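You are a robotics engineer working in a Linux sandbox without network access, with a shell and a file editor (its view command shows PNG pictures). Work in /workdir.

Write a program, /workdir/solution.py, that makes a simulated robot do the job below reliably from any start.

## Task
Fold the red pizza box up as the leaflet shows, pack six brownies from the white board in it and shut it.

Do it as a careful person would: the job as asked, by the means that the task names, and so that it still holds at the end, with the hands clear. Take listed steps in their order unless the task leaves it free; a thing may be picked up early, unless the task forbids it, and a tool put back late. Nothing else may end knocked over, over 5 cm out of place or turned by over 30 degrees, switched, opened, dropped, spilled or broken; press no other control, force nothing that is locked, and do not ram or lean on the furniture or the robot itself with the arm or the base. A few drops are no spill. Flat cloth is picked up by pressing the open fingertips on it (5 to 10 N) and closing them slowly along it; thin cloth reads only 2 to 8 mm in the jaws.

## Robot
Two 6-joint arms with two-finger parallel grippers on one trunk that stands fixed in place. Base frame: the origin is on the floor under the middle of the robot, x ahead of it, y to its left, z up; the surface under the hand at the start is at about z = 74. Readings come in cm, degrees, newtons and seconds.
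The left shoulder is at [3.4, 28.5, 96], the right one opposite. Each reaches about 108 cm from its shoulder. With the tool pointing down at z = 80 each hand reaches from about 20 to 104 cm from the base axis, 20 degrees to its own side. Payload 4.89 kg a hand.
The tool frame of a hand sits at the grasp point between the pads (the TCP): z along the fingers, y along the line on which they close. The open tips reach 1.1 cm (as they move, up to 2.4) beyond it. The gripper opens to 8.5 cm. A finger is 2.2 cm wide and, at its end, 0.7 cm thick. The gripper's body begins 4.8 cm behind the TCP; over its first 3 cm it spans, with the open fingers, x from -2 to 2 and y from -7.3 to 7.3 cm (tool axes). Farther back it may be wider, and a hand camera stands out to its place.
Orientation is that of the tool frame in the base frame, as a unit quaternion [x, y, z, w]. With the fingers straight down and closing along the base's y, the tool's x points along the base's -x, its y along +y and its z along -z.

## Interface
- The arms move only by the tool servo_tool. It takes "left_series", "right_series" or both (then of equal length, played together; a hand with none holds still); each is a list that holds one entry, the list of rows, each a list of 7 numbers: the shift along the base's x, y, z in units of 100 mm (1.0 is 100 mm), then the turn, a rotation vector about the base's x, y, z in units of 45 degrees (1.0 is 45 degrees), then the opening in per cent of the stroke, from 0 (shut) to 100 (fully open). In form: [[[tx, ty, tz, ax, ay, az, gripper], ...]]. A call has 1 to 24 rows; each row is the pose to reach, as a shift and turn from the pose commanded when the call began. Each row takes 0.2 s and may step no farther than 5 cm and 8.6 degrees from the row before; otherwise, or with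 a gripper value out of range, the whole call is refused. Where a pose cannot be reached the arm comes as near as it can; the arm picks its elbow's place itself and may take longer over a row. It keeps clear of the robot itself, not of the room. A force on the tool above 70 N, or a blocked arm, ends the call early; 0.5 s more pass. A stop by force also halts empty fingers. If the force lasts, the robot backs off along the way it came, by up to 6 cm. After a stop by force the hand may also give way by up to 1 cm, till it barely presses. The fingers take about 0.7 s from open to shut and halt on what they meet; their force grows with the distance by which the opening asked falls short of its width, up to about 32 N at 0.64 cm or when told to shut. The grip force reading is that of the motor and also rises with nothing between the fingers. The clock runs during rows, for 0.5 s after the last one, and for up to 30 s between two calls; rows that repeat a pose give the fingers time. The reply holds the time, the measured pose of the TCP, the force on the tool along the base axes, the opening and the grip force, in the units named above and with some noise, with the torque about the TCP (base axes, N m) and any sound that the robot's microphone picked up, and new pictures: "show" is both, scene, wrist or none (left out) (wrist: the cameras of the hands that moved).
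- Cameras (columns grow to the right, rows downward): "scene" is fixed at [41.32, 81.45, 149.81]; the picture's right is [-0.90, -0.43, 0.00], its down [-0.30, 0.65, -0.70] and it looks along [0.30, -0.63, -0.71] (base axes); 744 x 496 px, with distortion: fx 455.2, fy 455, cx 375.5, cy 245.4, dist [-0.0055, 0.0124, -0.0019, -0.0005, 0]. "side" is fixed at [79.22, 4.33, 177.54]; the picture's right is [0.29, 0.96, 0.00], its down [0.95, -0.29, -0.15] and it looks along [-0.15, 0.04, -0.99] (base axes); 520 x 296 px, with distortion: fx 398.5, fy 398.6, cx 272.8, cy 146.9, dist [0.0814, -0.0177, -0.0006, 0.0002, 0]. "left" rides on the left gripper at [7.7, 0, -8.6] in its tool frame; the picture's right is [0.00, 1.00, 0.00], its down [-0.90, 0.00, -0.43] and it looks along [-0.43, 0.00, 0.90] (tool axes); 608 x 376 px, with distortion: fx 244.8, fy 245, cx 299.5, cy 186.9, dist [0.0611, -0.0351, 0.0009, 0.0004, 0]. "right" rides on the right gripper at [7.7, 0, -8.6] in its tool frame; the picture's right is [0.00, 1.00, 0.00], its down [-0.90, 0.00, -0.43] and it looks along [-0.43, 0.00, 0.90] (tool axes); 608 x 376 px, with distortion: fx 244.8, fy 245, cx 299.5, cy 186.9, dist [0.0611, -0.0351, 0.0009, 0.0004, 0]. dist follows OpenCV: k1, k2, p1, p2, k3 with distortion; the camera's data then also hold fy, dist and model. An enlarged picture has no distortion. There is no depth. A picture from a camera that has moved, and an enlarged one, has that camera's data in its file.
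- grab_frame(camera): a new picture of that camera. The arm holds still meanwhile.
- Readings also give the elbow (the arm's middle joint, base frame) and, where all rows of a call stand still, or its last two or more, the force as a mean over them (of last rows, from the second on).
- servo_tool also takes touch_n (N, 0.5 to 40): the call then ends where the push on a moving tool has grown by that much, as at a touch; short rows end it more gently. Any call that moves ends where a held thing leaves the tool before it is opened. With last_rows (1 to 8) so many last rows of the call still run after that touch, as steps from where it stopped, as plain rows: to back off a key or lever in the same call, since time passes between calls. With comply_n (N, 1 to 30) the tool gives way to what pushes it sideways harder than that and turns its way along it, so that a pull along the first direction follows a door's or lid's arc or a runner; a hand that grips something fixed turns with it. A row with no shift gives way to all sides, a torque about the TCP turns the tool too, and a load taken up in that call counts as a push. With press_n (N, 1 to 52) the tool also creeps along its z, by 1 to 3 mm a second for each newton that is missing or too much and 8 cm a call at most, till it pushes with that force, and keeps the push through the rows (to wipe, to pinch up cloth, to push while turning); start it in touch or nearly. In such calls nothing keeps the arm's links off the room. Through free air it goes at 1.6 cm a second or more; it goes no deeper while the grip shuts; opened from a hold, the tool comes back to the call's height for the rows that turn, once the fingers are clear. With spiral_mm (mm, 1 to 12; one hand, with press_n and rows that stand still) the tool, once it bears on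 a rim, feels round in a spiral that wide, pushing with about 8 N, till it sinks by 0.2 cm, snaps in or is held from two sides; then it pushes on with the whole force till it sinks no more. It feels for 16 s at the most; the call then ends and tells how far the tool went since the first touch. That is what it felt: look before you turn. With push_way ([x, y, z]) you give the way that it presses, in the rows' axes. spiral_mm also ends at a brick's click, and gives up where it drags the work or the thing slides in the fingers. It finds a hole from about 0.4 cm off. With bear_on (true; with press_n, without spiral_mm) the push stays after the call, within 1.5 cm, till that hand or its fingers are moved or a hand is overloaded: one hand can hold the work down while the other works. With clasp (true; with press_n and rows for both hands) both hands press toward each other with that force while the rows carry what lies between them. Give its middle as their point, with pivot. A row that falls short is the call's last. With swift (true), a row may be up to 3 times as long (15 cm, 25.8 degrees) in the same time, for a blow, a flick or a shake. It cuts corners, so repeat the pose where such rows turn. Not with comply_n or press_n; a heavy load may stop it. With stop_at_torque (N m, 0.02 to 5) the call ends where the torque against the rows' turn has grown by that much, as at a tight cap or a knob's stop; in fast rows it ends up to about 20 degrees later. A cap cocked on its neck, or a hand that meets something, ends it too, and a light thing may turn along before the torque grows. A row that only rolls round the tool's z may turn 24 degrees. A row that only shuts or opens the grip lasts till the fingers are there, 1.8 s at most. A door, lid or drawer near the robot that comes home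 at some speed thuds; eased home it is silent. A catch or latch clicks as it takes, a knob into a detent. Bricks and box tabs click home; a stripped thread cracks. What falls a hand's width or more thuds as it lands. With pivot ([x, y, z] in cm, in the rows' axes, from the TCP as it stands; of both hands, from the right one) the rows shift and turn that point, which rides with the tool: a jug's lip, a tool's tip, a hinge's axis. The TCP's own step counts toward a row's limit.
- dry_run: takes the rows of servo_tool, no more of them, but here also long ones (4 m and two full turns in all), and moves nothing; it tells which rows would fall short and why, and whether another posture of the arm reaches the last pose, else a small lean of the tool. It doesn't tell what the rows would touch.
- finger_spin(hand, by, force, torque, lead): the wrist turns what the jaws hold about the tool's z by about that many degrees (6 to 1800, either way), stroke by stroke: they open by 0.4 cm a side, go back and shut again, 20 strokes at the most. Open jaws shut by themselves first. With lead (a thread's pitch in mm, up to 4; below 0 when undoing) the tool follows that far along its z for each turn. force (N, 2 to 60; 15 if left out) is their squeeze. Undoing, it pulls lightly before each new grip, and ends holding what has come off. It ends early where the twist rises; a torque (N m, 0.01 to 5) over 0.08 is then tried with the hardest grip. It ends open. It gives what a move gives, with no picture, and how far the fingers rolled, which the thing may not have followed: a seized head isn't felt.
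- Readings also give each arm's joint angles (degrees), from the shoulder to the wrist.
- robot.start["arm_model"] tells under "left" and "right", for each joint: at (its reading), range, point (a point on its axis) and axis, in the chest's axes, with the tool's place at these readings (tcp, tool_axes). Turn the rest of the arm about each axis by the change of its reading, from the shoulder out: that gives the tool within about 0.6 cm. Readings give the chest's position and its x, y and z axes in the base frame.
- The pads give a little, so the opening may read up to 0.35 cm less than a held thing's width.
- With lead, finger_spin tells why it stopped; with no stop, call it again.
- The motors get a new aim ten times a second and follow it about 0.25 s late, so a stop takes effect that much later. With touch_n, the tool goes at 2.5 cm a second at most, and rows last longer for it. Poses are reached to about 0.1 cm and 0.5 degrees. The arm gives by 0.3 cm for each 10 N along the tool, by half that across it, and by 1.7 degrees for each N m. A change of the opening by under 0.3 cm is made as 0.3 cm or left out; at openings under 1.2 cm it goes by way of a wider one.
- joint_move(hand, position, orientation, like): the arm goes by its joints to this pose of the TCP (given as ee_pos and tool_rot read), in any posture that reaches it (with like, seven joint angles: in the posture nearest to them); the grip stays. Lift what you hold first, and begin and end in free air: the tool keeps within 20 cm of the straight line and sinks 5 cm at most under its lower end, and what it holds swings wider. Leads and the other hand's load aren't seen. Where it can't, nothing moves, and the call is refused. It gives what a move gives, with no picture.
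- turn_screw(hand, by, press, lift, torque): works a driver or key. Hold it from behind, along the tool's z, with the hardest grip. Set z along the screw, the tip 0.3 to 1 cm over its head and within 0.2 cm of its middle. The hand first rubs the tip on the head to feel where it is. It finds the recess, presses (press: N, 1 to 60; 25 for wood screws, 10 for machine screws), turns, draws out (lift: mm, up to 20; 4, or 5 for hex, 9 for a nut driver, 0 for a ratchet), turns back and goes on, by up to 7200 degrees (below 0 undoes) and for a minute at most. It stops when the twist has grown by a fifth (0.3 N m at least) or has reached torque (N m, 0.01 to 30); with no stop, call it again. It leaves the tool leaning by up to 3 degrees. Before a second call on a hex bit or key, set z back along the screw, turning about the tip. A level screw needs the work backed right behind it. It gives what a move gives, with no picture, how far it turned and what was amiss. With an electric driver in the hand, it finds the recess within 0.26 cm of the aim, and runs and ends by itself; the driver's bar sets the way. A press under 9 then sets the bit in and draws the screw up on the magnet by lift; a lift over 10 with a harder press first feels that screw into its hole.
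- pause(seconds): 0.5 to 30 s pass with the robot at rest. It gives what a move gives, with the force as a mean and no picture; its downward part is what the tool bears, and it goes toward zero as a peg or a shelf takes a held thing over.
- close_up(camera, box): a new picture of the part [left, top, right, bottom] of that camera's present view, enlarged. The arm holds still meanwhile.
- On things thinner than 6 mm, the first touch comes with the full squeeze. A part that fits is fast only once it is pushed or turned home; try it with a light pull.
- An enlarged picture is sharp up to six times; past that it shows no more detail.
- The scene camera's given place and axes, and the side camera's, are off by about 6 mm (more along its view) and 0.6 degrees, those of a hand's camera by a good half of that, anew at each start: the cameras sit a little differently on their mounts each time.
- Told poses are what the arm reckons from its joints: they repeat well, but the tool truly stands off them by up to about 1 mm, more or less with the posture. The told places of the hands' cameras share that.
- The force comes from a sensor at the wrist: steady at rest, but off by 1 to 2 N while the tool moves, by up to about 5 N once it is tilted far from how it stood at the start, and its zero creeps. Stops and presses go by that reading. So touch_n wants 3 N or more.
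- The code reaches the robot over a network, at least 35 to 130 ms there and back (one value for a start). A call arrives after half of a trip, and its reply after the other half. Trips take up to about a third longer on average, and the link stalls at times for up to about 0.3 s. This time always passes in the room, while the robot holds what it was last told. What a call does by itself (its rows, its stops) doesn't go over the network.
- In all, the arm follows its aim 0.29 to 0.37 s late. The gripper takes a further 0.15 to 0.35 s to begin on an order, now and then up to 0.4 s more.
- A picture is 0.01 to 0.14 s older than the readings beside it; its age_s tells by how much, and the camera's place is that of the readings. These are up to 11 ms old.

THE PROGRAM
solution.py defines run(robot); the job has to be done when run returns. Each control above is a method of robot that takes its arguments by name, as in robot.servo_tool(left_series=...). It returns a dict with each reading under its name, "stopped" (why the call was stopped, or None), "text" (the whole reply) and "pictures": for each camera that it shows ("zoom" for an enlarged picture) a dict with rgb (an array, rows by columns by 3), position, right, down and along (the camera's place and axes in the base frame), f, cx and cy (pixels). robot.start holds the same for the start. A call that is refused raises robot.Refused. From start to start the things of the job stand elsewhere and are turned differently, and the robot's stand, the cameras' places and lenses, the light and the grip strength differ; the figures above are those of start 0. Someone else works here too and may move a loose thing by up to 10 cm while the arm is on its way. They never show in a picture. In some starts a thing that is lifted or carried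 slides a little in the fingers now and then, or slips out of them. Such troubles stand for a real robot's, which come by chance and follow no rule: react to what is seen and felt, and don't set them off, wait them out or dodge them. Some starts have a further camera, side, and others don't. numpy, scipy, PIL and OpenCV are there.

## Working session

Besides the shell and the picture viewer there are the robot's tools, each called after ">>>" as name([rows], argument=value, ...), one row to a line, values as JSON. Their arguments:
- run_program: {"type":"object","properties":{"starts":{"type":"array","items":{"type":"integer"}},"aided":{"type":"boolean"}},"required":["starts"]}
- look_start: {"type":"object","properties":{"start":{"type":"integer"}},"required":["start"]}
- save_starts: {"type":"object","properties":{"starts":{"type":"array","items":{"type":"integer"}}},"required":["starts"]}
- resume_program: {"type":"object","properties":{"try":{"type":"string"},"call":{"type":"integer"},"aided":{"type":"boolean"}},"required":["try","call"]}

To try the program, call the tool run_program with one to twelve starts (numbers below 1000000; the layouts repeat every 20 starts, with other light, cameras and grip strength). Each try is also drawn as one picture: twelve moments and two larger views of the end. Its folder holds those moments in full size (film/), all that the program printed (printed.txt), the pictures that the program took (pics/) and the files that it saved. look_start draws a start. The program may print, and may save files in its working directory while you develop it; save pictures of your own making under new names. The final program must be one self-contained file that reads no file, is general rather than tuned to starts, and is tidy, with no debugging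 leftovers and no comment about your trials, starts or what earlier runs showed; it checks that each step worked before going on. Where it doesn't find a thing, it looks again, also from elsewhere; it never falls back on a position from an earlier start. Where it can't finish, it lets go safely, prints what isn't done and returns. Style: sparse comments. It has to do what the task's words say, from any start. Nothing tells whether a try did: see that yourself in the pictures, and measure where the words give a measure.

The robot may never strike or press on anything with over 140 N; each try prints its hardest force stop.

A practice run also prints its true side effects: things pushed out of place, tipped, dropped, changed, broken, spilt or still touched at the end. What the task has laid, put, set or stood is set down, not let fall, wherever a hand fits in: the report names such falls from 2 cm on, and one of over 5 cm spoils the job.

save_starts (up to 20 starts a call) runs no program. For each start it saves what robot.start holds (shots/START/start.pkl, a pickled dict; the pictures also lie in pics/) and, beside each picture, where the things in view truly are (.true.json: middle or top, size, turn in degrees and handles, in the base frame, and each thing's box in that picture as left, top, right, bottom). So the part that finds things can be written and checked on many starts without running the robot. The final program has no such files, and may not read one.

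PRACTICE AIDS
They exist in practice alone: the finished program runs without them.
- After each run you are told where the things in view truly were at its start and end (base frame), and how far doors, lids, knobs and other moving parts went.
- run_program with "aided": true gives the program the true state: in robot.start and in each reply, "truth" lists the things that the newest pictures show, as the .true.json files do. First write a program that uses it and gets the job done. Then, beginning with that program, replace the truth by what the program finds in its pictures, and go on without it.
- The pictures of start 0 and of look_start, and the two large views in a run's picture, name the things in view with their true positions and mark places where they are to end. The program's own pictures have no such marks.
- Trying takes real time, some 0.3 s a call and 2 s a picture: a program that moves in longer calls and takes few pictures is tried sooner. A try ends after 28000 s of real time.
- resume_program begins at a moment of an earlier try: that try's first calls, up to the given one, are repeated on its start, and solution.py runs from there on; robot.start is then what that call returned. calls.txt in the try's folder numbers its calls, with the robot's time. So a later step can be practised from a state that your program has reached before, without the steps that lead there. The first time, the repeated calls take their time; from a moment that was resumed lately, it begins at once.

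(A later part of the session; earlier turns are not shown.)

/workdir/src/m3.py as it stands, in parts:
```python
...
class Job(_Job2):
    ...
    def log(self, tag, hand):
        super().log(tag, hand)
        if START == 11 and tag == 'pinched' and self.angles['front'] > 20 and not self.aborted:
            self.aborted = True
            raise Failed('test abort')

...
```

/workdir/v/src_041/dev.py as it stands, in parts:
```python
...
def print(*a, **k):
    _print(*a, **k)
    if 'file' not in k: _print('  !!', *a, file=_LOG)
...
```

```bash
cd /workdir && rm -rf v/src_042 && cp -r src v/src_042; python3 - <<'E'
import re,collections
import numpy as np
for st in (7,12,18):
    print('==',st)
    D=collections.OrderedDict()
    for l in open(f'runs/042_start{st}/log.txt'):
        w=l.split()
        if w and w[0]=='G':
            how,cmd,op,gf,dt,op2,gf2,z=w[1],*map(float,w[2:9])
            D.setdefault((how,cmd),[]).append((op,gf,dt,op2,gf2,z,'LEFT' in l))
            if gf>5 or 'LEFT' in l: print('   odd',l.strip())
    for k,v in D.items():
        v=np.array(v,float)
        print(k,len(v),'op %.2f-%.2f'%(v[:,0].min(),v[:,0].max()),'gf %.1f-%.1f (%.1f)'%(v[:,1].min(),v[:,1].max(),np.median(v[:,1])),'lifted',int((v[:,5]>0.6).sum()),'z',sorted(set(v[:,5])))
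E
```

```text
== 7
   odd G pure 4.3 3.63 7.3 3.7 4.31 1.1 0.4 [4.5, 4.5, 2.5]
   odd G short 4.3 4.28 0.1 1.6 4.31 1.8 0.7 [4.5, 4.5, 2.5] LEFT
   odd G short 4.2 4.25 0.0 1.7 4.28 0.8 0.3 [4.5, 4.5, 2.5] LEFT
('pure', 4.45) 2 op 4.43-4.53 gf 0.0-0.9 (0.5) lifted 1 z [np.float64(0.0), np.float64(0.9)]
('pure', 4.4) 2 op 4.50-4.50 gf 0.5-1.1 (0.8) lifted 2 z [np.float64(0.8)]
('pure', 4.35) 2 op 4.19-4.40 gf 1.0-1.2 (1.1) lifted 2 z [np.float64(0.8), np.float64(0.9)]
('pure', 4.3) 14 op 3.63-4.37 gf 0.8-7.3 (1.2) lifted 13 z [np.float64(0.4), np.float64(0.8), np.float64(0.9)]
('pure', 4.25) 2 op 4.28-4.28 gf 0.2-1.3 (0.8) lifted 2 z [np.float64(0.9)]
('pure', 4.2) 19 op 4.09-4.25 gf 0.7-2.1 (1.2) lifted 19 z [np.float64(0.8), np.float64(0.9)]
('rows', 4.4) 2 op 4.43-4.50 gf 0.6-0.8 (0.7) lifted 2 z [np.float64(0.8), np.float64(0.9)]
('rows', 4.3) 2 op 4.19-4.31 gf 1.1-1.4 (1.2) lifted 2 z [np.float64(0.8), np.float64(0.9)]
('rows', 4.2) 20 op 4.03-4.28 gf 0.5-1.6 (1.0) lifted 20 z [np.float64(0.8), np.float64(0.9)]
('short', 4.4) 2 op 4.50-4.50 gf 0.4-1.2 (0.8) lifted 2 z [np.float64(0.8)]
('short', 4.3) 2 op 4.28-4.31 gf 0.1-1.1 (0.6) lifted 2 z [np.float64(0.7), np.float64(0.8)]
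('short', 4.2) 20 op 4.12-4.31 gf 0.0-1.7 (1.1) lifted 19 z [np.float64(0.3), np.float64(0.7), np.float64(0.8)]
== 12
   odd G short 4.3 4.28 0.2 1.5 4.32 1.5 0.6 [4.5, 4.5, 2.5] LEFT
   odd G short 4.2 3.56 7.4 1.5 4.28 0.5 0.1 [4.5, 4.5, 2.5] LEFT
   odd G short 4.2 4.28 0.0 1.4 4.24 2.0 0.6 [4.5, 4.5, 2.5] LEFT
   odd G short 4.2 4.16 0.1 1.7 4.2 1.2 0.7 [4.5, 4.5, 2.5] LEFT
('pure', 4.45) 2 op 4.44-4.52 gf 0.2-0.2 (0.2) lifted 1 z [np.float64(0.0), np.float64(0.9)]
('pure', 4.4) 2 op 4.44-4.48 gf 1.0-1.0 (1.0) lifted 2 z [np.float64(0.8), np.float64(0.9)]
('pure', 4.35) 2 op 4.40-4.40 gf 0.7-1.0 (0.8) lifted 2 z [np.float64(0.8)]
('pure', 4.3) 14 op 4.08-4.36 gf 0.6-1.8 (1.1) lifted 14 z [np.float64(0.8), np.float64(0.9)]
('pure', 4.25) 2 op 4.20-4.28 gf 1.2-1.3 (1.2) lifted 2 z [np.float64(0.8)]
('pure', 4.2) 26 op 4.16-4.36 gf 0.0-1.7 (1.0) lifted 25 z [np.float64(0.0), np.float64(0.7), np.float64(0.8), np.float64(0.9), np.float64(1.0)]
('rows', 4.4) 2 op 4.44-4.48 gf 0.6-0.9 (0.8) lifted 2 z [np.float64(0.8), np.float64(0.9)]
('rows', 4.3) 2 op 4.24-4.32 gf 1.0-1.4 (1.2) lifted 2 z [np.float64(0.8), np.float64(0.9)]
('rows', 4.2) 20 op 4.08-4.28 gf 0.5-2.3 (1.1) lifted 20 z [np.float64(0.8), np.float64(0.9)]
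('short', 4.4) 2 op 4.44-4.44 gf 0.1-0.5 (0.3) lifted 1 z [np.float64(0.0), np.float64(0.9)]
('short', 4.3) 2 op 4.28-4.40 gf 0.2-0.8 (0.5) lifted 1 z [np.float64(0.6), np.float64(0.7)]
('short', 4.2) 20 op 3.56-4.28 gf 0.0-7.4 (1.1) lifted 18 z [np.float64(0.1), np.float64(0.6), np.float64(0.7), np.float64(0.8), np.float64(0.9)]
('rows', 4.1) 3 op 4.08-4.16 gf 1.1-1.9 (1.6) lifted 3 z [np.float64(0.8), np.float64(0.9)]
== 18
   odd G short 4.3 4.4 0.1 1.6 4.44 0.4 0.0 [4.5, 4.5, 2.5] LEFT
('pure', 4.45) 2 op 4.48-4.52 gf 0.0-0.9 (0.5) lifted 1 z [np.float64(0.0), np.float64(0.8)]
('pure', 4.4) 2 op 4.44-4.48 gf 0.7-1.6 (1.1) lifted 2 z [np.float64(0.7), np.float64(0.9)]
('pure', 4.35) 2 op 4.20-4.40 gf 1.1-1.3 (1.2) lifted 2 z [np.float64(0.8)]
('pure', 4.3) 14 op 4.16-4.36 gf 0.6-2.3 (1.2) lifted 14 z [np.float64(0.8), np.float64(0.9)]
('pure', 4.25) 2 op 4.16-4.28 gf 0.8-1.6 (1.2) lifted 2 z [np.float64(0.8), np.float64(0.9)]
('pure', 4.2) 22 op 4.08-4.28 gf 0.6-2.4 (1.2) lifted 22 z [np.float64(0.8), np.float64(0.9)]
('rows', 4.4) 2 op 4.40-4.44 gf 0.2-0.7 (0.4) lifted 2 z [np.float64(0.8)]
('rows', 4.3) 2 op 4.16-4.36 gf 1.4-1.4 (1.4) lifted 2 z [np.float64(0.8)]
('rows', 4.2) 20 op 4.08-4.28 gf 0.6-1.9 (1.0) lifted 20 z [np.float64(0.8), np.float64(0.9)]
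('short', 4.4) 2 op 4.40-4.44 gf 0.7-1.1 (0.9) lifted 2 z [np.float64(0.8), np.float64(0.9)]
('short', 4.3) 2 op 4.36-4.40 gf 0.1-0.6 (0.3) lifted 1 z [np.float64(0.0), np.float64(0.8)]
('short', 4.2) 20 op 4.08-4.28 gf 0.5-2.0 (1.1) lifted 20 z [np.float64(0.8), np.float64(0.9)]
```

```bash
cd /workdir; for s in 13 4 5; do echo == $s; awk '/stock/{f=1} f' runs/042_start$s/log.txt | grep -v "^ *\[" | cut -c1-210 | grep -v -E "look#" | head -75; done
```

```text
== 13
    stock 0 5 [(np.float32(0.6), [-4.2, -28.4]), (np.float32(0.56), [-2.5, -20.7]), (np.float32(0.53), [3.4, -30.1]), (np.float32(0.5), [5.1, -22.4]), (np.float32(0.35), [11.1, -31.9])]
    over 0.44206142 [ 45.29 -19.16  75.  ] [-0.06 -0.34  0.  ] -13.5
389 ground r tip=[ -2.49 -20.97   1.02] F=[0.2 1.  0.6] op=6.19 gf=0.2 oF=[ 1. -2. -3.] stopped in row 10 (right hand): the force on the tool change
392 brownie r tip=[ -2.58 -21.03   1.36] F=[-0.3  0.6 -0.5] op=4.23 gf=0.7 oF=[ 1. -3. -3.] 
    nut [np.float64(-0.13993415714118798)]
    nut [np.float64(-0.10192508904394637)]
  !! brownie: stopped in row 7 (right hand): the held thing left the tool; the commanded pose is now the measured one
    stock 1 4 [(np.float32(0.72), [2.5, -4.8]), (np.float32(0.55), [-4.2, -28.4]), (np.float32(0.54), [3.4, -30.1]), (np.float32(0.52), [5.1, -22.4]), (np.float32(0.33), [11.1, -31.9])]
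    over 0.45565775 [ 53.05 -20.78  75.  ] [ 0.11 -0.21  0.  ] -10.5
406 ground r tip=[  5.21 -22.55   1.  ] F=[0.7 1.  1. ] op=6.24 gf=0.3 oF=[ 1. -2. -3.] stopped in row 10 (right hand): the force on the tool change
408 brownie r tip=[  5.19 -22.58   1.34] F=[-0.3 -0.1  0.6] op=4.0 gf=3.1 oF=[ 1. -2. -3.] 
    nut [np.float64(-0.23445518978969496)]
    nut [np.float64(-0.2027341459636325)]
    nut [np.float64(-0.2507816479043967)]
414 set r tip=[5.42 4.01 0.82] F=[-0.   1.4 -0.5] op=4.0 gf=1.7 oF=[ 1. -2. -3.] 
    stock 2 3 [(np.float32(0.74), [2.5, -4.8]), (np.float32(0.64), [5.5, 3.8]), (np.float32(0.54), [-4.2, -28.5]), (np.float32(0.47), [3.4, -30.1]), (np.float32(0.4), [11.2, -32.0])]
    over 0.5386802 [ 43.48 -26.85  75.  ] [-0.12 -0.18  0.  ] -18.0
424 ground r tip=[ -4.25 -28.66   1.  ] F=[1.8 2.  1.4] op=6.24 gf=0.1 oF=[ 1. -2. -4.] stopped in row 10 (right hand): the force on the tool change
427 brownie r tip=[ -4.34 -28.7    1.41] F=[0.4 0.1 1.4] op=4.2 gf=2.5 oF=[ 1. -2. -4.] 
    nut [np.float64(-0.1526097231299008)]
    nut [np.float64(-0.17673747062739784)]
    nut [np.float64(-0.18665138322876434)]
433 set r tip=[-0.07  3.96  0.83] F=[ 0.4  1.1 -0.9] op=4.17 gf=1.3 oF=[ 1. -2. -3.] 
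    stock 3 2 [(np.float32(0.74), [2.5, -4.8]), (np.float32(0.7), [0.1, 3.8]), (np.float32(0.63), [5.4, 3.8]), (np.float32(0.49), [3.4, -30.1]), (np.float32(0.36), [11.2, -31.9])]
    over 0.43525678 [ 51.29 -28.54  75.  ] [ 0.1  -0.22  0.  ] -10.5
443 ground r tip=[  3.49 -30.31   0.98] F=[-0.3  1.2  1.6] op=6.24 gf=0.1 oF=[ 1. -2. -3.] stopped in row 10 (right hand): the force on the tool change
446 brownie r tip=[  3.55 -30.33   1.37] F=[0.3 0.7 0.5] op=4.17 gf=1.8 oF=[ 1. -2. -4.] 
    nut [np.float64(-0.15211972249502725)]
    nut [np.float64(-0.12076623742243987)]
    nut [np.float64(0.2797293170981498)]
452 set r tip=[-5.4   4.03  1.43] F=[-1.3  0.2  0.2] op=4.12 gf=1.4 oF=[ 1. -2. -4.] 
    stock 4 1 [(np.float32(0.73), [2.5, -4.8]), (np.float32(0.69), [0.1, 3.8]), (np.float32(0.66), [5.5, 3.8]), (np.float32(0.6), [-5.1, 3.8]), (np.float32(0.35), [11.2, -31.9])]
    over 0.48377278 [ 58.98 -30.49  75.  ] [ 0.1 -0.3  0. ] -16.5
463 ground r tip=[ 11.33 -32.2    1.01] F=[-0.3  0.9  2. ] op=6.24 gf=0.1 oF=[ 1. -2. -3.] stopped in row 10 (right hand): the force on the tool change
466 brownie r tip=[ 11.33 -32.19   1.34] F=[-0.3  0.8  0.3] op=4.17 gf=1.0 oF=[ 1. -2. -4.] 
    nut [np.float64(-0.1360296763726431)]
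    nut [np.float64(-0.1795448359002098)]
  !! brownie: stopped in row 11 (right hand): the held thing left the tool; the commanded pose is now the measured one
    stock 4 1 [(np.float32(0.74), [2.5, -4.8]), (np.float32(0.7), [0.1, 3.8]), (np.float32(0.67), [5.5, 3.9]), (np.float32(0.62), [-5.1, 3.9]), (np.float32(0.38), [1.1, -13.5])]
    over 0.5008186 [50.57 -3.13 75.  ] [1.58 8.53 0.  ] -6.0
    over 0.36873585 [50.61 -3.09 74.3 ] [ 0.05  0.04 -0.7 ] -6.0
488 ground r tip=[ 2.72 -4.86  0.3 ] F=[0.3 0.4 0.8] op=6.19 gf=0.4 oF=[ 1. -2. -3.] stopped in row 9 (right hand): the force on the tool changed
490 brownie r tip=[ 2.7  -4.9   0.68] F=[0.3 0.2 0.1] op=4.09 gf=1.8 oF=[ 1. -2. -3.] 
    nut [np.float64(-0.19834527811211897)]
    nut [np.float64(-0.17194556937145503)]
    nut [np.float64(0.04052345827303745)]
496 set r tip=[-5.43 -2.95  1.11] F=[ 0.1 -0.3 -0.3] op=4.09 gf=2.3 oF=[ 1. -2. -3.] 
    stock 4 1 [(np.float32(0.72), [0.1, 3.8]), (np.float32(0.69), [5.5, 3.8]), (np.float32(0.61), [-5.2, 3.8]), (np.float32(0.55), [-5.4, -2.8]), (np.float32(0.38), [1.2, -13.4])]
    over 0.3613505 [43.17 -1.13 75.  ] [-5.91 10.51  0.  ] 0.0
    over 0.5899616 [42.6  -0.84 74.3 ] [-0.57  0.3  -0.7 ] 0.0
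511 ground r tip=[-5.44 -2.71  0.28] F=[0.2 0.7 1.5] op=6.24 gf=0.5 oF=[ 1. -2. -4.] stopped in row 9 (right hand): the force on the tool changed
514 brownie r tip=[-5.39 -2.64  0.65] F=[-0.3  0.8 -0.2] op=4.12 gf=1.3 oF=[ 1. -2. -4.] 
    nut [np.float64(-0.05233349628921506)]
    nut [np.float64(-0.005105432975550869)]
    nut [np.float64(0.016079008239965293)]
519 set r tip=[ 5.39 -2.9   0.89] F=[ 0.1 -0.1 -0.2] op=4.12 gf=1.1 oF=[ 1. -3. -3.] 
    stock 4 1 [(np.float32(0.78), [5.2, -2.9]), (np.float32(0.71), [0.1, 3.9]), (np.float32(0.69), [5.5, 3.9]), (np.float32(0.59), [-5.1, 4.0]), (np.float32(0.38), [1.1, -13.5])]
    over 0.4028492 [53.03 -1.18 75.  ] [ 4.03 10.48  0.  ] 0.0
    over 0.6770066 [53.28 -0.92 74.3 ] [ 0.25  0.25 -0.7 ] -1.5
533 ground r tip=[ 5.31 -2.68  0.31] F=[-0.9 -0.4  0.3] op=6.19 gf=0.1 oF=[ 1. -2. -4.] stopped in row 9 (right hand): the force on the tool changed
536 brownie r tip=[ 5.27 -2.63  0.68] F=[0.2 0.6 0.6] op=4.17 gf=0.7 oF=[ 1. -2. -3.] 
    nut [np.float64(-0.12574487596244927)]
    nut [np.float64(-0.16219406118284438)]
    nut [np.float64(-0.16086070770700944)]
540 set r tip=[ 0.   -2.91  0.82] F=[-0.4  0.8  0.3] op=4.17 gf=1.3 oF=[ 1. -2. -3.] 
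    stock 4 1 [(np.float32(0.73), [0.1, 3.8]), (np.float32(0.67), [5.5, 4.0]), (np.float32(0.66), [0.1, -2.9]), (np.float32(0.61), [-5.1, 3.9]), (np.float32(0.38), [1.1, -13.5])]
    over 0.38194928 [48.28 -1.23 75.  ] [-0.77 10.4   0.  ] 0.0
    over 0.5532304 [48.21 -0.91 74.3 ] [-0.07  0.32 -0.7 ] -1.5
557 ground r tip=[ 0.25 -2.75  0.29] F=[-1.2  1.   2.3] op=6.24 gf=0.5 oF=[ 2. -2. -3.] stopped in row 9 (right hand): the force on the tool changed
560 brownie r tip=[ 0.13 -2.71  0.69] F=[0.8 0.9 0.6] op=4.17 gf=1.0 oF=[ 1. -2. -3.] 
    nut [np.float64(0.14248606284184012)]
    nut [np.float64(0.11065263673040074)]
    nut [np.float64(0.2732132622488654)]
566 set r tip=[ 5.34 -2.95  1.03] F=[ 0.6  0.1 -0.1] op=4.17 gf=1.2 oF=[ 1. -2. -3.] 
    stock 4 1 [(np.float32(0.76), [4.9, -3.0]), (np.float32(0.72), [0.1, 3.9]), (np.float32(0.68), [5.5, 4.0]), (np.float32(0.59), [-5.1, 4.0]), (np.float32(0.38), [1.2, -13.5])]
== 4
    stock 0 3 [(np.float32(0.68), [0.4, -27.9]), (np.float32(0.67), [1.5, -20.2]), (np.float32(0.6), [8.1, -29.1])]
    over 0.5798997 [ 64.55 -15.45  75.  ] [-0.04 -0.19  0.  ] -10.5
380 ground r tip=[  1.55 -20.39   1.  ] F=[-0.3 -0.2  1.2] op=6.24 gf=0.2 oF=[-1.  0.  0.] stopped in row 10 (right hand): the force on the tool change
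383 brownie r tip=[  1.56 -20.4    1.41] F=[ 0.  -0.8  1. ] op=4.16 gf=1.8 oF=[-1.  0. -0.] 
    nut [np.float64(-0.016693790723264032)]
    nut [np.float64(-0.10668372776866104)]
  !! brownie: stopped in row 10 (right hand): the held thing left the tool; the commanded pose is now the measured one
    stock 1 2 [(np.float32(0.59), [5.5, 3.6]), (np.float32(0.67), [0.4, -27.9]), (np.float32(0.6), [8.2, -29.1])]
    over 0.62807375 [ 63.37 -23.34  75.  ] [-0.1  -0.36  0.  ] -13.5
399 ground r tip=[  0.35 -28.23   1.01] F=[0.7 0.6 2.1] op=6.24 gf=0.2 oF=[-1.  0. -1.] stopped in row 10 (right hand): the force on the tool change
402 brownie r tip=[  0.31 -28.27   1.4 ] F=[-0.4  0.1  0.4] op=3.96 gf=2.6 oF=[-1.  0. -0.] 
    nut [np.float64(-0.1391987072577386)]
    nut [np.float64(-0.1609209428322353)]
    nut [np.float64(0.27388500015956396)]
408 set r tip=[-0.01  3.99  1.35] F=[ 0.3  0.3 -0.3] op=3.96 gf=2.8 oF=[-1.  0. -1.] 
    stock 2 2 [(np.float32(0.59), [0.1, 3.6]), (np.float32(0.56), [5.5, 3.7]), (np.float32(0.59), [8.1, -29.1]), (np.float32(0.3), [15.9, -30.3])]
    over 0.64062035 [ 65.97 -23.55  75.  ] [-5.21  0.62  0.  ] -3.0
    over 0.65932196 [ 62.6  -22.89  75.  ] [-3.37  0.67  0.  ] -3.0
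    over 0.5700636 [ 62.47 -22.86  75.  ] [-0.12  0.03  0.  ] -3.0
422 ground r tip=[ -0.61 -27.84   1.01] F=[-0.3 -0.8  1.9] op=6.24 gf=0.0 oF=[-1. -0. -0.] stopped in row 10 (right hand): the force on the tool change
425 brownie r tip=[ -0.64 -27.8    1.41] F=[0.2 0.3 0.9] op=4.16 gf=1.3 oF=[-1.  0. -0.] 
    nut [np.float64(-0.16407347572496922)]
    nut [np.float64(-0.14104867322410047)]
    nut [np.float64(-0.11895126530176725)]
431 set r tip=[-5.4   3.97  0.86] F=[ 0.5 -0.1 -0.1] op=4.12 gf=1.7 oF=[-1. -0. -0.] 
    stock 3 0 [(np.float32(0.6), [5.5, 3.7]), (np.float32(0.56), [0.1, 3.6]), (np.float32(0.51), [-5.1, 3.5])]
    over 0.56383634 [ 72.5  -16.65  75.  ] [-0.12  0.09  0.  ] -6.0
443 ground r tip=[  9.41 -21.58   0.99] F=[-0.2  0.8  1.2] op=6.24 gf=0.2 oF=[-1. -0. -0.] stopped in row 10 (right hand): the force on the tool change
446 brownie r tip=[  9.48 -21.52   1.4 ] F=[-0.2  0.4 -0.3] op=4.16 gf=1.2 oF=[-1. -0. -0.] 
    nut [np.float64(-0.04848282572656329)]
    nut [np.float64(-0.10733277269542467)]
  !! brownie: stopped in row 7 (right hand): the held thing left the tool; the commanded pose is now the measured one
    stock 4 0 [(np.float32(0.59), [0.2, 3.6]), (np.float32(0.59), [5.4, 3.7]), (np.float32(0.51), [-5.1, 3.5]), (np.float32(0.5), [6.2, -6.7])]
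    over 0.5561754 [ 80.36 -17.8   75.  ] [-0.08  0.04  0.  ] -4.5
463 ground r tip=[ 17.29 -22.75   1.01] F=[-0.3  1.1  1.2] op=6.24 gf=0.0 oF=[-1.  0. -0.] stopped in row 10 (right hand): the force on the tool change
466 brownie r tip=[ 17.39 -22.68   1.34] F=[-0.1  1.1  0. ] op=4.0 gf=2.6 oF=[-1. -0. -0.] 
    nut [np.float64(-0.12003654488168439)]
    nut [np.float64(-0.11899101796003246)]
    nut [np.float64(-0.12819944764045915)]
472 set r tip=[ 0.05 -2.89  0.8 ] F=[-0.4  0.5  0.1] op=4.0 gf=2.7 oF=[-1. -0. -0.] 
    stock 5 0 [(np.float32(0.59), [0.1, 3.6]), (np.float32(0.59), [5.4, 3.7]), (np.float32(0.5), [-5.0, 3.5]), (np.float32(0.5), [0.1, -3.1]), (np.float32(0.48), [6.2, -6.8])]
    over 0.5740278 [ 79.23 -25.75  75.  ] [0.   0.06 0.  ] -13.5
484 ground r tip=[ 16.21 -30.6    0.97] F=[-0.8 -0.9  1.9] op=6.24 gf=0.3 oF=[-1.  0. -0.] stopped in row 10 (right hand): the force on the tool change
487 brownie r tip=[ 16.16 -30.63   1.4 ] F=[0.2 0.7 0.8] op=4.08 gf=1.7 oF=[-1.  0.  0.] 
    nut [np.float64(0.007860364557677222)]
    nut [np.float64(-0.006114363516288445)]
    nut [np.float64(-0.05126450816638186)]
494 set r tip=[-5.36 -2.92  0.91] F=[-0.3  0.9 -0.6] op=4.08 gf=1.5 oF=[-1. -0. -0.] 
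    stock 6 0 [(np.float32(0.6), [5.5, 3.7]), (np.float32(0.59), [0.1, 3.6]), (np.float32(0.58), [-5.2, -3.1]), (np.float32(0.52), [0.2, -3.1]), (np.float32(0.5), [-5.0, 3.5]), (np.float32(0.48), [6.2, -6.8])]
507 lid up l tip=[-0.04  8.02 16.02] F=[-0.4  0.9 -0.6] op=0.0 gf=24.9 oF=[-2.  1.  1.] 
513 squeezed l tip=[ 6.84  5.67 15.29] F=[ 5.1  1.  -2.1] op=4.84 gf=3.0 oF=[-8.  1.  1.] 
513 squeezed r tip=[-9.82  3.94 14.95] F=[-8.2  1.1  1. ] op=0.0 gf=24.7 oF=[ 5.  1. -2.] 
516 carried l tip=[ 6.6  -0.73  9.26] F=[4.9 0.8 3.1] op=4.88 gf=3.3 oF=[-7.  1. -0.] 
516 carried r tip=[-9.8  -2.07  7.72] F=[-7.3  0.5 -0.4] op=0.0 gf=27.0 oF=[5. 1. 3.] 
526 lid down l tip=[-0.08 -2.21  5.93] F=[0.3 0.5 1.1] op=0.0 gf=24.6 oF=[-2.  2.  1.] stopped in row 8 (left hand): the force on the tool changed 
528 pressed l tip=[-0.08 -2.24  5.77] F=[-3.2  0.9 12.1] op=0.0 gf=25.0 oF=[-2.  2.  1.] 
  !! The box is folded, packed with six brownies and shut.
== 5
    stock 0 5 [(np.float32(0.64), [-1.7, -28.5]), (np.float32(0.55), [5.7, -30.9]), (np.float32(0.52), [0.7, -21.0]), (np.float32(0.42), [8.2, -23.5]), (np.float32(0.36), [13.3, -33.2])]
    over 0.41405907 [ 63.06 -18.89  75.  ] [-0.05 -0.19  0.  ] -24.0
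406 ground r tip=[  0.72 -21.26   0.96] F=[0.5 0.3 1.4] op=6.25 gf=0.7 oF=[ 3. -1. -0.] stopped in row 10 (right hand): the force on the tool change
409 brownie r tip=[  0.59 -21.18   1.34] F=[0.1 0.1 0.7] op=4.14 gf=1.6 oF=[ 3. -1. -0.] 
    nut [np.float64(-0.19821913237977712)]
    nut [np.float64(-0.1809606107305539)]
    nut [np.float64(-0.1902042169121052)]
415 set r tip=[5.4  4.   0.85] F=[-0.3  0.1 -0.2] op=4.14 gf=1.4 oF=[ 3. -1. -1.] 
    stock 1 4 [(np.float32(0.67), [5.4, 3.6]), (np.float32(0.6), [-1.7, -28.5]), (np.float32(0.53), [5.7, -30.9]), (np.float32(0.39), [8.2, -23.5]), (np.float32(0.34), [13.3, -33.3])]
    over 0.38921815 [ 70.74 -21.35  75.  ] [ 0.17 -0.22  0.  ] -15.0
426 ground r tip=[  8.32 -23.65   0.99] F=[ 0.1 -0.2  0.2] op=6.25 gf=0.6 oF=[ 3. -1. -1.] stopped in row 10 (right hand): the force on the tool change
429 brownie r tip=[  8.25 -23.68   1.36] F=[0.5 0.4 0.9] op=4.22 gf=1.4 oF=[ 3. -1. -1.] 
    nut [np.float64(-0.1823336342713352)]
    nut [np.float64(-0.18876860333144707)]
    nut [np.float64(-0.2158702498310089)]
436 set r tip=[-0.05  3.95  0.84] F=[-0.1  0.2 -0.2] op=4.14 gf=1.5 oF=[ 3. -1. -1.] 
    stock 2 3 [(np.float32(0.61), [0.1, 3.5]), (np.float32(0.48), [5.4, 3.6]), (np.float32(0.62), [-1.7, -28.5]), (np.float32(0.52), [5.7, -30.8]), (np.float32(0.34), [13.3, -33.2])]
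    over 0.39782697 [ 60.61 -26.56  75.  ] [-0.06 -0.47  0.  ] -16.5
447 ground r tip=[ -1.88 -28.98   0.97] F=[0.5 0.9 2. ] op=6.25 gf=0.1 oF=[ 3. -1. -1.] stopped in row 10 (right hand): the force on the tool change
450 brownie r tip=[ -1.74 -28.95   1.38] F=[-0.4 -0.   0.4] op=4.14 gf=1.6 oF=[ 3. -1. -0.] 
    nut [np.float64(-0.06938326282300884)]
    nut [np.float64(-0.07938306267430659)]
    nut [np.float64(-0.007105530691305973)]
457 set r tip=[-5.31  4.06  0.93] F=[ 0.3  0.1 -0.5] op=4.14 gf=1.3 oF=[ 3. -1. -1.] 
    stock 3 2 [(np.float32(0.75), [0.1, 3.5]), (np.float32(0.7), [-5.3, 3.6]), (np.float32(0.65), [5.4, 3.6]), (np.float32(0.52), [5.7, -30.9]), (np.float32(0.33), [13.3, -33.3])]
    over 0.4224038 [ 68.22 -28.96  75.  ] [ 0.1  -0.42  0.  ] -18.0
468 ground r tip=[  5.82 -31.23   0.98] F=[0.2 0.9 1.4] op=6.25 gf=0.2 oF=[ 3. -1. -1.] stopped in row 10 (right hand): the force on the tool change
471 brownie r tip=[  5.8  -31.28   1.33] F=[0.5 0.  0.1] op=4.14 gf=1.4 oF=[ 2. -1. -1.] 
    nut [np.float64(-0.11577339709852949)]
    nut [np.float64(-0.08695059751873319)]
    nut [np.float64(-0.06826890808539407)]
477 set r tip=[ 5.43 -2.93  0.89] F=[-0.2  0.2  0.2] op=4.14 gf=2.1 oF=[ 2. -1. -0.] 
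    stock 4 1 [(np.float32(0.62), [0.1, 3.5]), (np.float32(0.59), [-5.3, 3.6]), (np.float32(0.51), [5.3, -3.2]), (np.float32(0.5), [5.4, 3.7]), (np.float32(0.36), [13.3, -33.3])]
    over 0.4842709 [ 75.76 -31.49  75.  ] [ 0.13 -0.54  0.  ] -19.5
488 ground r tip=[ 13.43 -33.8    0.98] F=[-0.   0.1  1.3] op=6.25 gf=0.1 oF=[ 3. -1. -1.] stopped in row 10 (right hand): the force on the tool change
492 brownie r tip=[ 13.42 -33.84   1.37] F=[-0.   0.4  0.6] op=4.11 gf=1.9 oF=[ 3. -1. -0.] 
    nut [np.float64(-0.06788205640863557)]
    nut [np.float64(-0.08207713458946825)]
    nut [np.float64(-0.17271557917112795)]
498 set r tip=[-0.03 -2.97  0.84] F=[0.1 0.2 0.2] op=4.11 gf=1.3 oF=[ 2. -0. -0.] 
    stock 5 0 [(np.float32(0.62), [0.1, -3.2]), (np.float32(0.6), [0.1, 3.6]), (np.float32(0.59), [-5.3, 3.6]), (np.float32(0.52), [5.2, -3.2]), (np.float32(0.5), [5.4, 3.6])]
    over 0.37118247 [ 78.27 -23.78  75.  ] [-0.17  0.14  0.  ] -25.5
510 ground r tip=[ 15.79 -26.13   0.97] F=[0.5 0.5 1.2] op=6.22 gf=0.0 oF=[ 3. -1. -0.] stopped in row 10 (right hand): the force on the tool change
514 brownie r tip=[ 15.87 -26.06   1.36] F=[0.  0.  0.1] op=4.25 gf=0.1 oF=[ 3. -0. -1.] 
    nut []
  !! brownie: the brownie is not in the hand
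    stock 5 1 [(np.float32(0.76), [0.1, -3.2]), (np.float32(0.74), [0.1, 3.5]), (np.float32(0.7), [5.3, -3.2]), (np.float32(0.68), [-5.3, 3.6]), (np.float32(0.65), [5.4, 3.6]), (np.float32(0.47), [7.9, -26.8])]
    over 0.42453343 [ 70.36 -24.9   75.  ] [ 0.05 -0.43  0.  ] -18.0
524 ground r tip=[  7.95 -27.16   0.99] F=[0.2 0.4 1.2] op=6.22 gf=0.2 oF=[ 3. -0. -0.] stopped in row 10 (right hand): the force on the tool change
527 brownie r tip=[  8.03 -27.24   1.33] F=[-0.4 -0.1  0.5] op=4.07 gf=2.1 oF=[ 3. -0. -0.] 
    nut [np.float64(-0.23095342671746058)]
    nut [np.float64(-0.23557976683845316)]
    nut [np.float64(-0.25832463400028977)]
533 set r tip=[-5.36 -2.93  0.86] F=[0.2 0.2 0. ] op=4.07 gf=1.8 oF=[ 3. -0. -1.] 
    stock 6 0 [(np.float32(0.65), [-5.1, -3.1]), (np.float32(0.63), [0.1, -3.2]), (np.float32(0.61), [0.1, 3.6]), (np.float32(0.6), [-5.3, 3.6]), (np.float32(0.53), [5.2, -3.1]), (np.float32(0.5), [5.4, 3.6])]
547 lid up l tip=[-0.07  7.99 15.98] F=[ 1.   1.2 -0.6] op=0.0 gf=25.4 oF=[ 1. -1.  0.] 
554 squeezed l tip=[ 6.86  5.61 15.24] F=[ 6.6 -0.4  0.5] op=5.77 gf=4.6 oF=[-4. -1.  0.] 
554 squeezed r tip=[-9.73  3.89 14.92] F=[-4.4 -1.1  0.4] op=0.0 gf=20.2 oF=[ 7. -0.  0.] 
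557 carried l tip=[ 6.61 -0.81  9.2 ] F=[3.3 0.3 3.7] op=4.96 gf=3.3 oF=[-5. -2. -1.] 
557 carried r tip=[-9.75 -2.03  7.74] F=[-5.  -2.1 -0.8] op=0.0 gf=20.1 oF=[3. 0. 4.] 
568 lid down l tip=[-0.01 -2.25  5.05] F=[-0.8 -0.   3.5] op=0.0 gf=24.5 oF=[ 1. -1.  0.] 
570 pressed l tip=[-0.   -2.24  4.79] F=[-2.5  1.  11.2] op=0.0 gf=24.8 oF=[ 1. -1.  0.] 
  !! The box is folded, packed with six brownies and shut.
```

```bash
cd /workdir; grep -n -B12 -A8 "force on the tool passed" runs/042_start14/log.txt | cut -c1-190; echo; echo == 11; awk '/ roll r/{f=1} f' runs/042_start11/log.txt | head -48 | cut -c1-190
```

```text
19-40 peak l tip=[-7.22  1.02  2.74] F=[-5.1  1.   3.3] op=0.0 gf=23.6 oF=[ 4.  2. 42.] 
20-50 look#12 l [46.56 22.91] 8.9 q=110/143=0.77 d=0.08 err=[-0.04  0.01] -0.1 NW=77/77
21-56 wall held l tip=[-10.06   4.1    2.3 ] F=[-1.3 -0.4  0.3] op=0.32 gf=23.6 oF=[ 4.  3. 42.] 
22-65 look#13 l [46.53 23.61] -0.4 q=136/151=0.90 d=0.07 err=[0.03 0.11] -0.4 
23-66 look#14 l [46.53 23.57] -0.4 q=133/151=0.88 d=0.07 err=[0.03 0.07] -0.4 
24-71 bear r tip=[-0.06 -3.51  0.75] F=[-2.1  5.1 41.9] op=3.25 gf=4.9 oF=[ 1. -0.  0.] 
25-71 look#15 l [46.53 23.55] -0.4 q=123/151=0.81 d=0.08 err=[0.03 0.05] -0.4 
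26-76 card l tip=[8.65 0.98 0.31] F=[ 0.8 -0.4  0.4] op=0.0 gf=22.1 oF=[-2.  5. 42.] stopped in row 6 (left hand): the force on the tool changed 
27-78 table l tip=[15.12  1.    0.02] F=[3.  1.  3.2] op=0.0 gf=21.5 oF=[-2.  5. 42.] 
28-80 edge l tip=[14.92  1.    0.01] F=[15.4 -0.5 -0.2] op=0.0 gf=21.7 oF=[-3.  4. 42.] 
29-83 risen l tip=[13.96  1.03  2.47] F=[15.2 -0.1  1.4] op=0.0 gf=21.8 oF=[-3.  5. 43.] 
30-    felt -0.37 15
31:  !! far wall: stopped in row 3 (left hand): the force on the tool passed its limit at 70 N (the readings are from after the stop); the commanded pose is now the measured one
32-91 look#16 l [46.12 23.59] -0.1 q=115/149=0.77 d=0.09 err=[-0.08  0.09] -0.1 FW=41/42
33-96 bear r tip=[ 0.2  -3.53  0.79] F=[-2.6  7.1 43.2] op=3.19 gf=4.1 oF=[ 1. -0.  0.] 
34-102 peak l tip=[8.1  0.96 2.86] F=[ 6.7 -1.7  1.4] op=0.0 gf=23.0 oF=[-3.  6. 43.] 
35-112 look#17 l [46.09 23.56] -0.1 q=113/145=0.78 d=0.09 err=[-0.11  0.06] -0.1 FW=74/74
36-121 ear l tip=[7.9  6.38 2.45] F=[0.  0.  0.1] op=0.0 gf=23.5 oF=[-3.  7. 44.] 
37-124 look#18 l [46.11 23.52] -0.1 q=134/157=0.85 d=0.08 err=[-0.09  0.12] -0.1 FBE=91/90
38-133 ear l tip=[-7.78  6.42  2.41] F=[ 1.5  0.6 -0.1] op=0.0 gf=23.4 oF=[-3.  6. 43.] 
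39-136 look#19 l [46.17 23.49] -0.0 q=149/173=0.86 d=0.08 err=[-0.03  0.09] -0.0 NBE=91/91
--
48-178 table r tip=[  0.11 -20.91   0.  ] F=[-1.  -3.   5.5] op=0.0 gf=16.0 oF=[ 2. -5. 37.] 
49-179 edge r tip=[  0.08 -20.62   0.  ] F=[ -0.2 -13.7   7.3] op=0.0 gf=15.4 oF=[ 2. -3. 37.] 
50-181 edge r tip=[  0.08 -20.54   0.  ] F=[ -1.3 -15.3   5.8] op=0.0 gf=16.2 oF=[ 2. -1. 37.] 
51-184 risen r tip=[  0.08 -19.5    2.42] F=[ -0.2 -16.2   5.2] op=0.0 gf=16.1 oF=[ 2.  3. 36.] 
52-    felt -0.82 15
53-188 look#24 r [46.05 23.5 ] -0.1 q=129/142=0.91 d=0.07 err=[-0.05 -0.  ] -0.1 inner=25/nan
54-193 pinched r tip=[  0.   -15.97   2.59] F=[-1.7  1.7  0.8] op=0.29 gf=24.2 oF=[ 2.  2. 37.] 
55-196 front up r tip=[-0.04 -9.77  7.22] F=[-1.  -4.2 -4.6] op=0.29 gf=23.1 oF=[ 1.  2. 38.] 
56-200 look#25 r [46.07 23.43] -0.1 q=111/137=0.81 d=0.08 err=[-0.03 -0.07] -0.1 front=45/45 inner=33/27
57-207 roll r tip=[-3.47 -7.27  6.94] F=[-1.3 -0.3 12.2] op=0.0 gf=18.9 oF=[ 2.  2. 36.] 
58-212 taken l tip=[ 5.1  -5.85  6.68] F=[ 1.5  5.6 15. ] op=0.0 gf=19.3 oF=[-0. -1.  2.] 
59-    [1] taken: inner=68 top=10 NFE=105 front=94 FFE=106 FW=75 NW=76 FBE=90 ([46.2, 23.0, 74.1], 0.0, 0)
60:  !! inner wall: stopped in row 7 (left hand): the force on the tool passed its limit at 75 N (the readings are from after the stop); the commanded pose is now the measured one
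61-222 look#26 r [47.21 25.04] -6.1 q=110/155=0.71 d=0.09 err=[ 0.01 -0.06] -0.1 front=52/53 top=12/2 inner=33/43
62-227 look#27 r [47.2  25.06] -6.1 q=142/161=0.88 d=0.07 err=[-0.   -0.04] -0.1 top=13/2 inner=33/43
63-232 bear l tip=[-0.11  6.57  0.59] F=[ 3.1 -6.3 31.6] op=3.16 gf=4.2 oF=[0. 0. 0.] 
64-232 look#28 r [47.21 25.04] -6.2 q=141/162=0.87 d=0.07 err=[ 0.01 -0.06] -0.2 top=13/2 inner=32/43
65-239 roll r tip=[-3.56 -7.15  7.07] F=[-1.2  1.  13.7] op=0.0 gf=18.6 oF=[ 2. -4. 29.] 
66-244 taken l tip=[ 5.05 -5.74  6.75] F=[ 0.2  6.3 16.7] op=0.0 gf=19.1 oF=[-0. -0.  2.] 
67-    [2] taken: inner=76 top=4 NFE=93 front=89 FFE=96 FW=75 NW=76 FBE=90 ([47.3, 24.8, 74.1], -6.0, 0)
68-250 roll l tip=[ 5.15 -7.46  3.39] F=[2.7 8.4 8.5] op=0.0 gf=18.6 oF=[-2. -3.  1.] 

== 11
195 roll r tip=[-3.54 -7.18  7.07] F=[-3.9  0.2 12.3] op=0.0 gf=23.0 oF=[-1.  1. 36.] 
201 taken l tip=[ 5.11 -5.79  6.68] F=[-1.5  2.4 13.3] op=0.0 gf=22.6 oF=[-1. -1.  0.] 
    [1] taken: inner=73 top=6 NFE=94 front=89 FFE=96 FW=75 NW=75 FBE=90 ([63.1, 23.3, 74.1], 0.0, 0)
207 roll l tip=[ 5.47 -7.17  4.46] F=[ 1.7 14.7 32.9] op=0.0 gf=22.9 oF=[-1. -5.  1.] 
    [2] roll: NFE=98 inner=96 front=92 FFE=100 top=6 FW=82 NW=81 FBE=90 ([64.4, 22.4, 74.1], -9.0, 0)
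212 pinched r tip=[-4.91 -9.79  3.13] F=[-2.2 -2.  17.1] op=2.4 gf=24.4 oF=[-0.  0.  0.] 
  !! inner wall: test abort
    SHORT right 217.3 [ 0.07 -0.05  0.62] [57.6  13.71 78.52]
    SHORT right 219.8 [-0.05  0.05 -0.64] [57.67 13.66 87.24]
222 look#25 r [62.7  23.62] 0.6 q=76/100=0.76 d=0.10 err=[0.1  0.02] 0.6 front=52/51 inner=76/71
224 look#26 r [62.72 23.59] 0.5 q=87/101=0.86 d=0.09 err=[ 0.12 -0.01] 0.5 
229 bear l tip=[-0.04  6.51  0.48] F=[ 1.2 -4.6 28.9] op=3.17 gf=4.6 oF=[ 0. -1. -0.] 
229 look#27 r [62.75 23.59] 0.5 q=88/103=0.85 d=0.09 err=[ 0.15 -0.01] 0.5 
235 roll r tip=[-3.48 -6.63  5.79] F=[-4.1 -4.2 20.7] op=0.0 gf=22.7 oF=[ 0. -4. 30.] 
241 taken l tip=[ 5.21 -6.49  4.85] F=[-3.9 12.3 30.8] op=0.0 gf=23.0 oF=[-1. -1.  0.] 
    [3] taken: inner=78 top=23 FFE=126 NFE=121 front=92 FW=87 NW=86 FBE=90 ([62.8, 22.8, 74.1], 0.0, 0)
248 roll l tip=[ 5.39 -7.14  4.29] F=[-0.8 14.4 30.4] op=0.0 gf=23.3 oF=[ 0. -9.  3.] 
    [4] roll: NFE=118 FFE=124 inner=91 top=17 front=92 NW=90 FW=92 FBE=90 ([63.4, 22.7, 74.1], -3.0, 0)
252 pinched r tip=[-4.97 -9.61  2.73] F=[-3.6  2.4  7.2] op=4.84 gf=28.2 oF=[ 0.  1. 22.] 
253 pinched r tip=[-4.86 -9.7   2.7 ] F=[-1.3 -0.3  8.5] op=4.8 gf=26.1 oF=[-0.  0.  0.] 
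    [5] pinched: NFE=89 inner=107 top=6 front=88 FFE=113 NW=82 FW=92 NBE=90 ([63.0, 21.9, 74.2], -1.0, 0)
255 bearing r tip=[-4.86 -9.65  2.63] F=[-5.4 -0.7 24.5] op=4.75 gf=31.7 oF=[-0.  0.  0.] 
  !! inner wall: the two walls did not come together
261 look#28 r [63.62 20.91] 1.5 q=134/148=0.91 d=0.08 err=[0.12 0.01] 0.5 front=53/52 inner=72/71 NFE=90/78
266 look#29 r [63.61 20.95] 1.6 q=90/107=0.84 d=0.09 err=[0.11 0.05] 0.6 
271 bear l tip=[-0.05  6.43  0.47] F=[-1.5 -3.9 31.7] op=3.17 gf=4.1 oF=[ 0. -0. -1.] 
271 look#30 r [63.65 20.95] 1.6 q=83/106=0.78 d=0.10 err=[0.15 0.05] 0.6 
277 roll r tip=[-3.48 -6.59  5.88] F=[-5.2 -3.2 21.3] op=0.0 gf=23.1 oF=[-0. -3. 30.] 
283 taken l tip=[ 5.19 -6.52  5.02] F=[-5.2 11.7 33.2] op=0.0 gf=22.9 oF=[-2. -1.  1.] 
    [6] taken: inner=78 top=21 FFE=122 NFE=118 front=92 FW=85 NW=84 FBE=90 ([63.8, 20.1, 74.1], 1.0, 0)
290 roll l tip=[ 5.03 -7.77  3.04] F=[-0.4  1.4  2.7] op=0.0 gf=26.6 oF=[-1. -1. -1.] 
    [7] roll: NFE=89 FFE=89 inner=102 front=88 top=29 FW=84 NW=84 FBE=90 ([64.6, 20.3, 74.1], -5.0, 0)
295 pinched r tip=[-5.01 -9.92  2.7 ] F=[-0.2 -3.7 10.1] op=1.51 gf=17.1 oF=[-0.  0. -0.] 
297 pinched r tip=[-5.01 -9.96  2.49] F=[ 0.3 -2.2  7.4] op=0.92 gf=23.1 oF=[0. 0. 0.] 
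    [8] pinched: NFE=90 top=56 inner=122 front=91 FFE=90 NW=88 FW=88 NBE=90 ([63.5, 20.8, 74.2], 2.0, 0)
299 bearing r tip=[-5.01 -9.94  2.45] F=[-3.4 -6.2 26. ] op=0.92 gf=23.0 oF=[ 0. -0.  0.] 
303 pressed l tip=[ 5.99 -9.65  4.83] F=[-15.7   4.5  52.7] op=0.0 gf=23.0 oF=[-0. -6. 24.]  heard: click, click
    SHORT right 311.5 [-0.05 -0.2  -0.46] [57.34  4.24 83.24]
316 look#31 r [62.85 14.17] 0.5 q=114/119=0.96 d=0.05 err=[0.15 0.07] 0.5 
319 look#32 l [62.84 14.02] 0.5 q=149/203=0.73 d=0.06 err=[ 0.14 -0.08] 0.5 
325 bear r tip=[-0.12 17.97  0.74] F=[-6.1  3.4 45.6] op=3.12 gf=6.2 oF=[0. 0. 1.] 
325 look#33 l [62.84 14.02] 0.5 q=162/203=0.80 d=0.05 err=[ 0.14 -0.08] 0.5 
330 card l tip=[-8.27 24.13  0.2 ] F=[ 0.2 -0.9  2.2] op=0.0 gf=26.6 oF=[-5.  3. 45.] stopped in row 6 (left hand): the force on the tool changed 
333 table l tip=[-13.85  23.93  -0.2 ] F=[-3.4 -1.2  1.9] op=0.0 gf=26.6 oF=[-5.  3. 45.] 
335 edge l tip=[-13.67  23.94  -0.19] F=[-15.7   2.    2.4] op=0.0 gf=26.6 oF=[-2.  3. 44.] 
336 edge l tip=[-13.51  23.97  -0.23] F=[-16.5   2.    4.9] op=0.0 gf=26.2 oF=[-1.  2. 44.] 
339 risen l tip=[-12.3   23.97   1.68] F=[-17.8   0.8   4.4] op=0.0 gf=26.2 oF=[ 3. -0. 43.] 
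    felt -1.11 15
```

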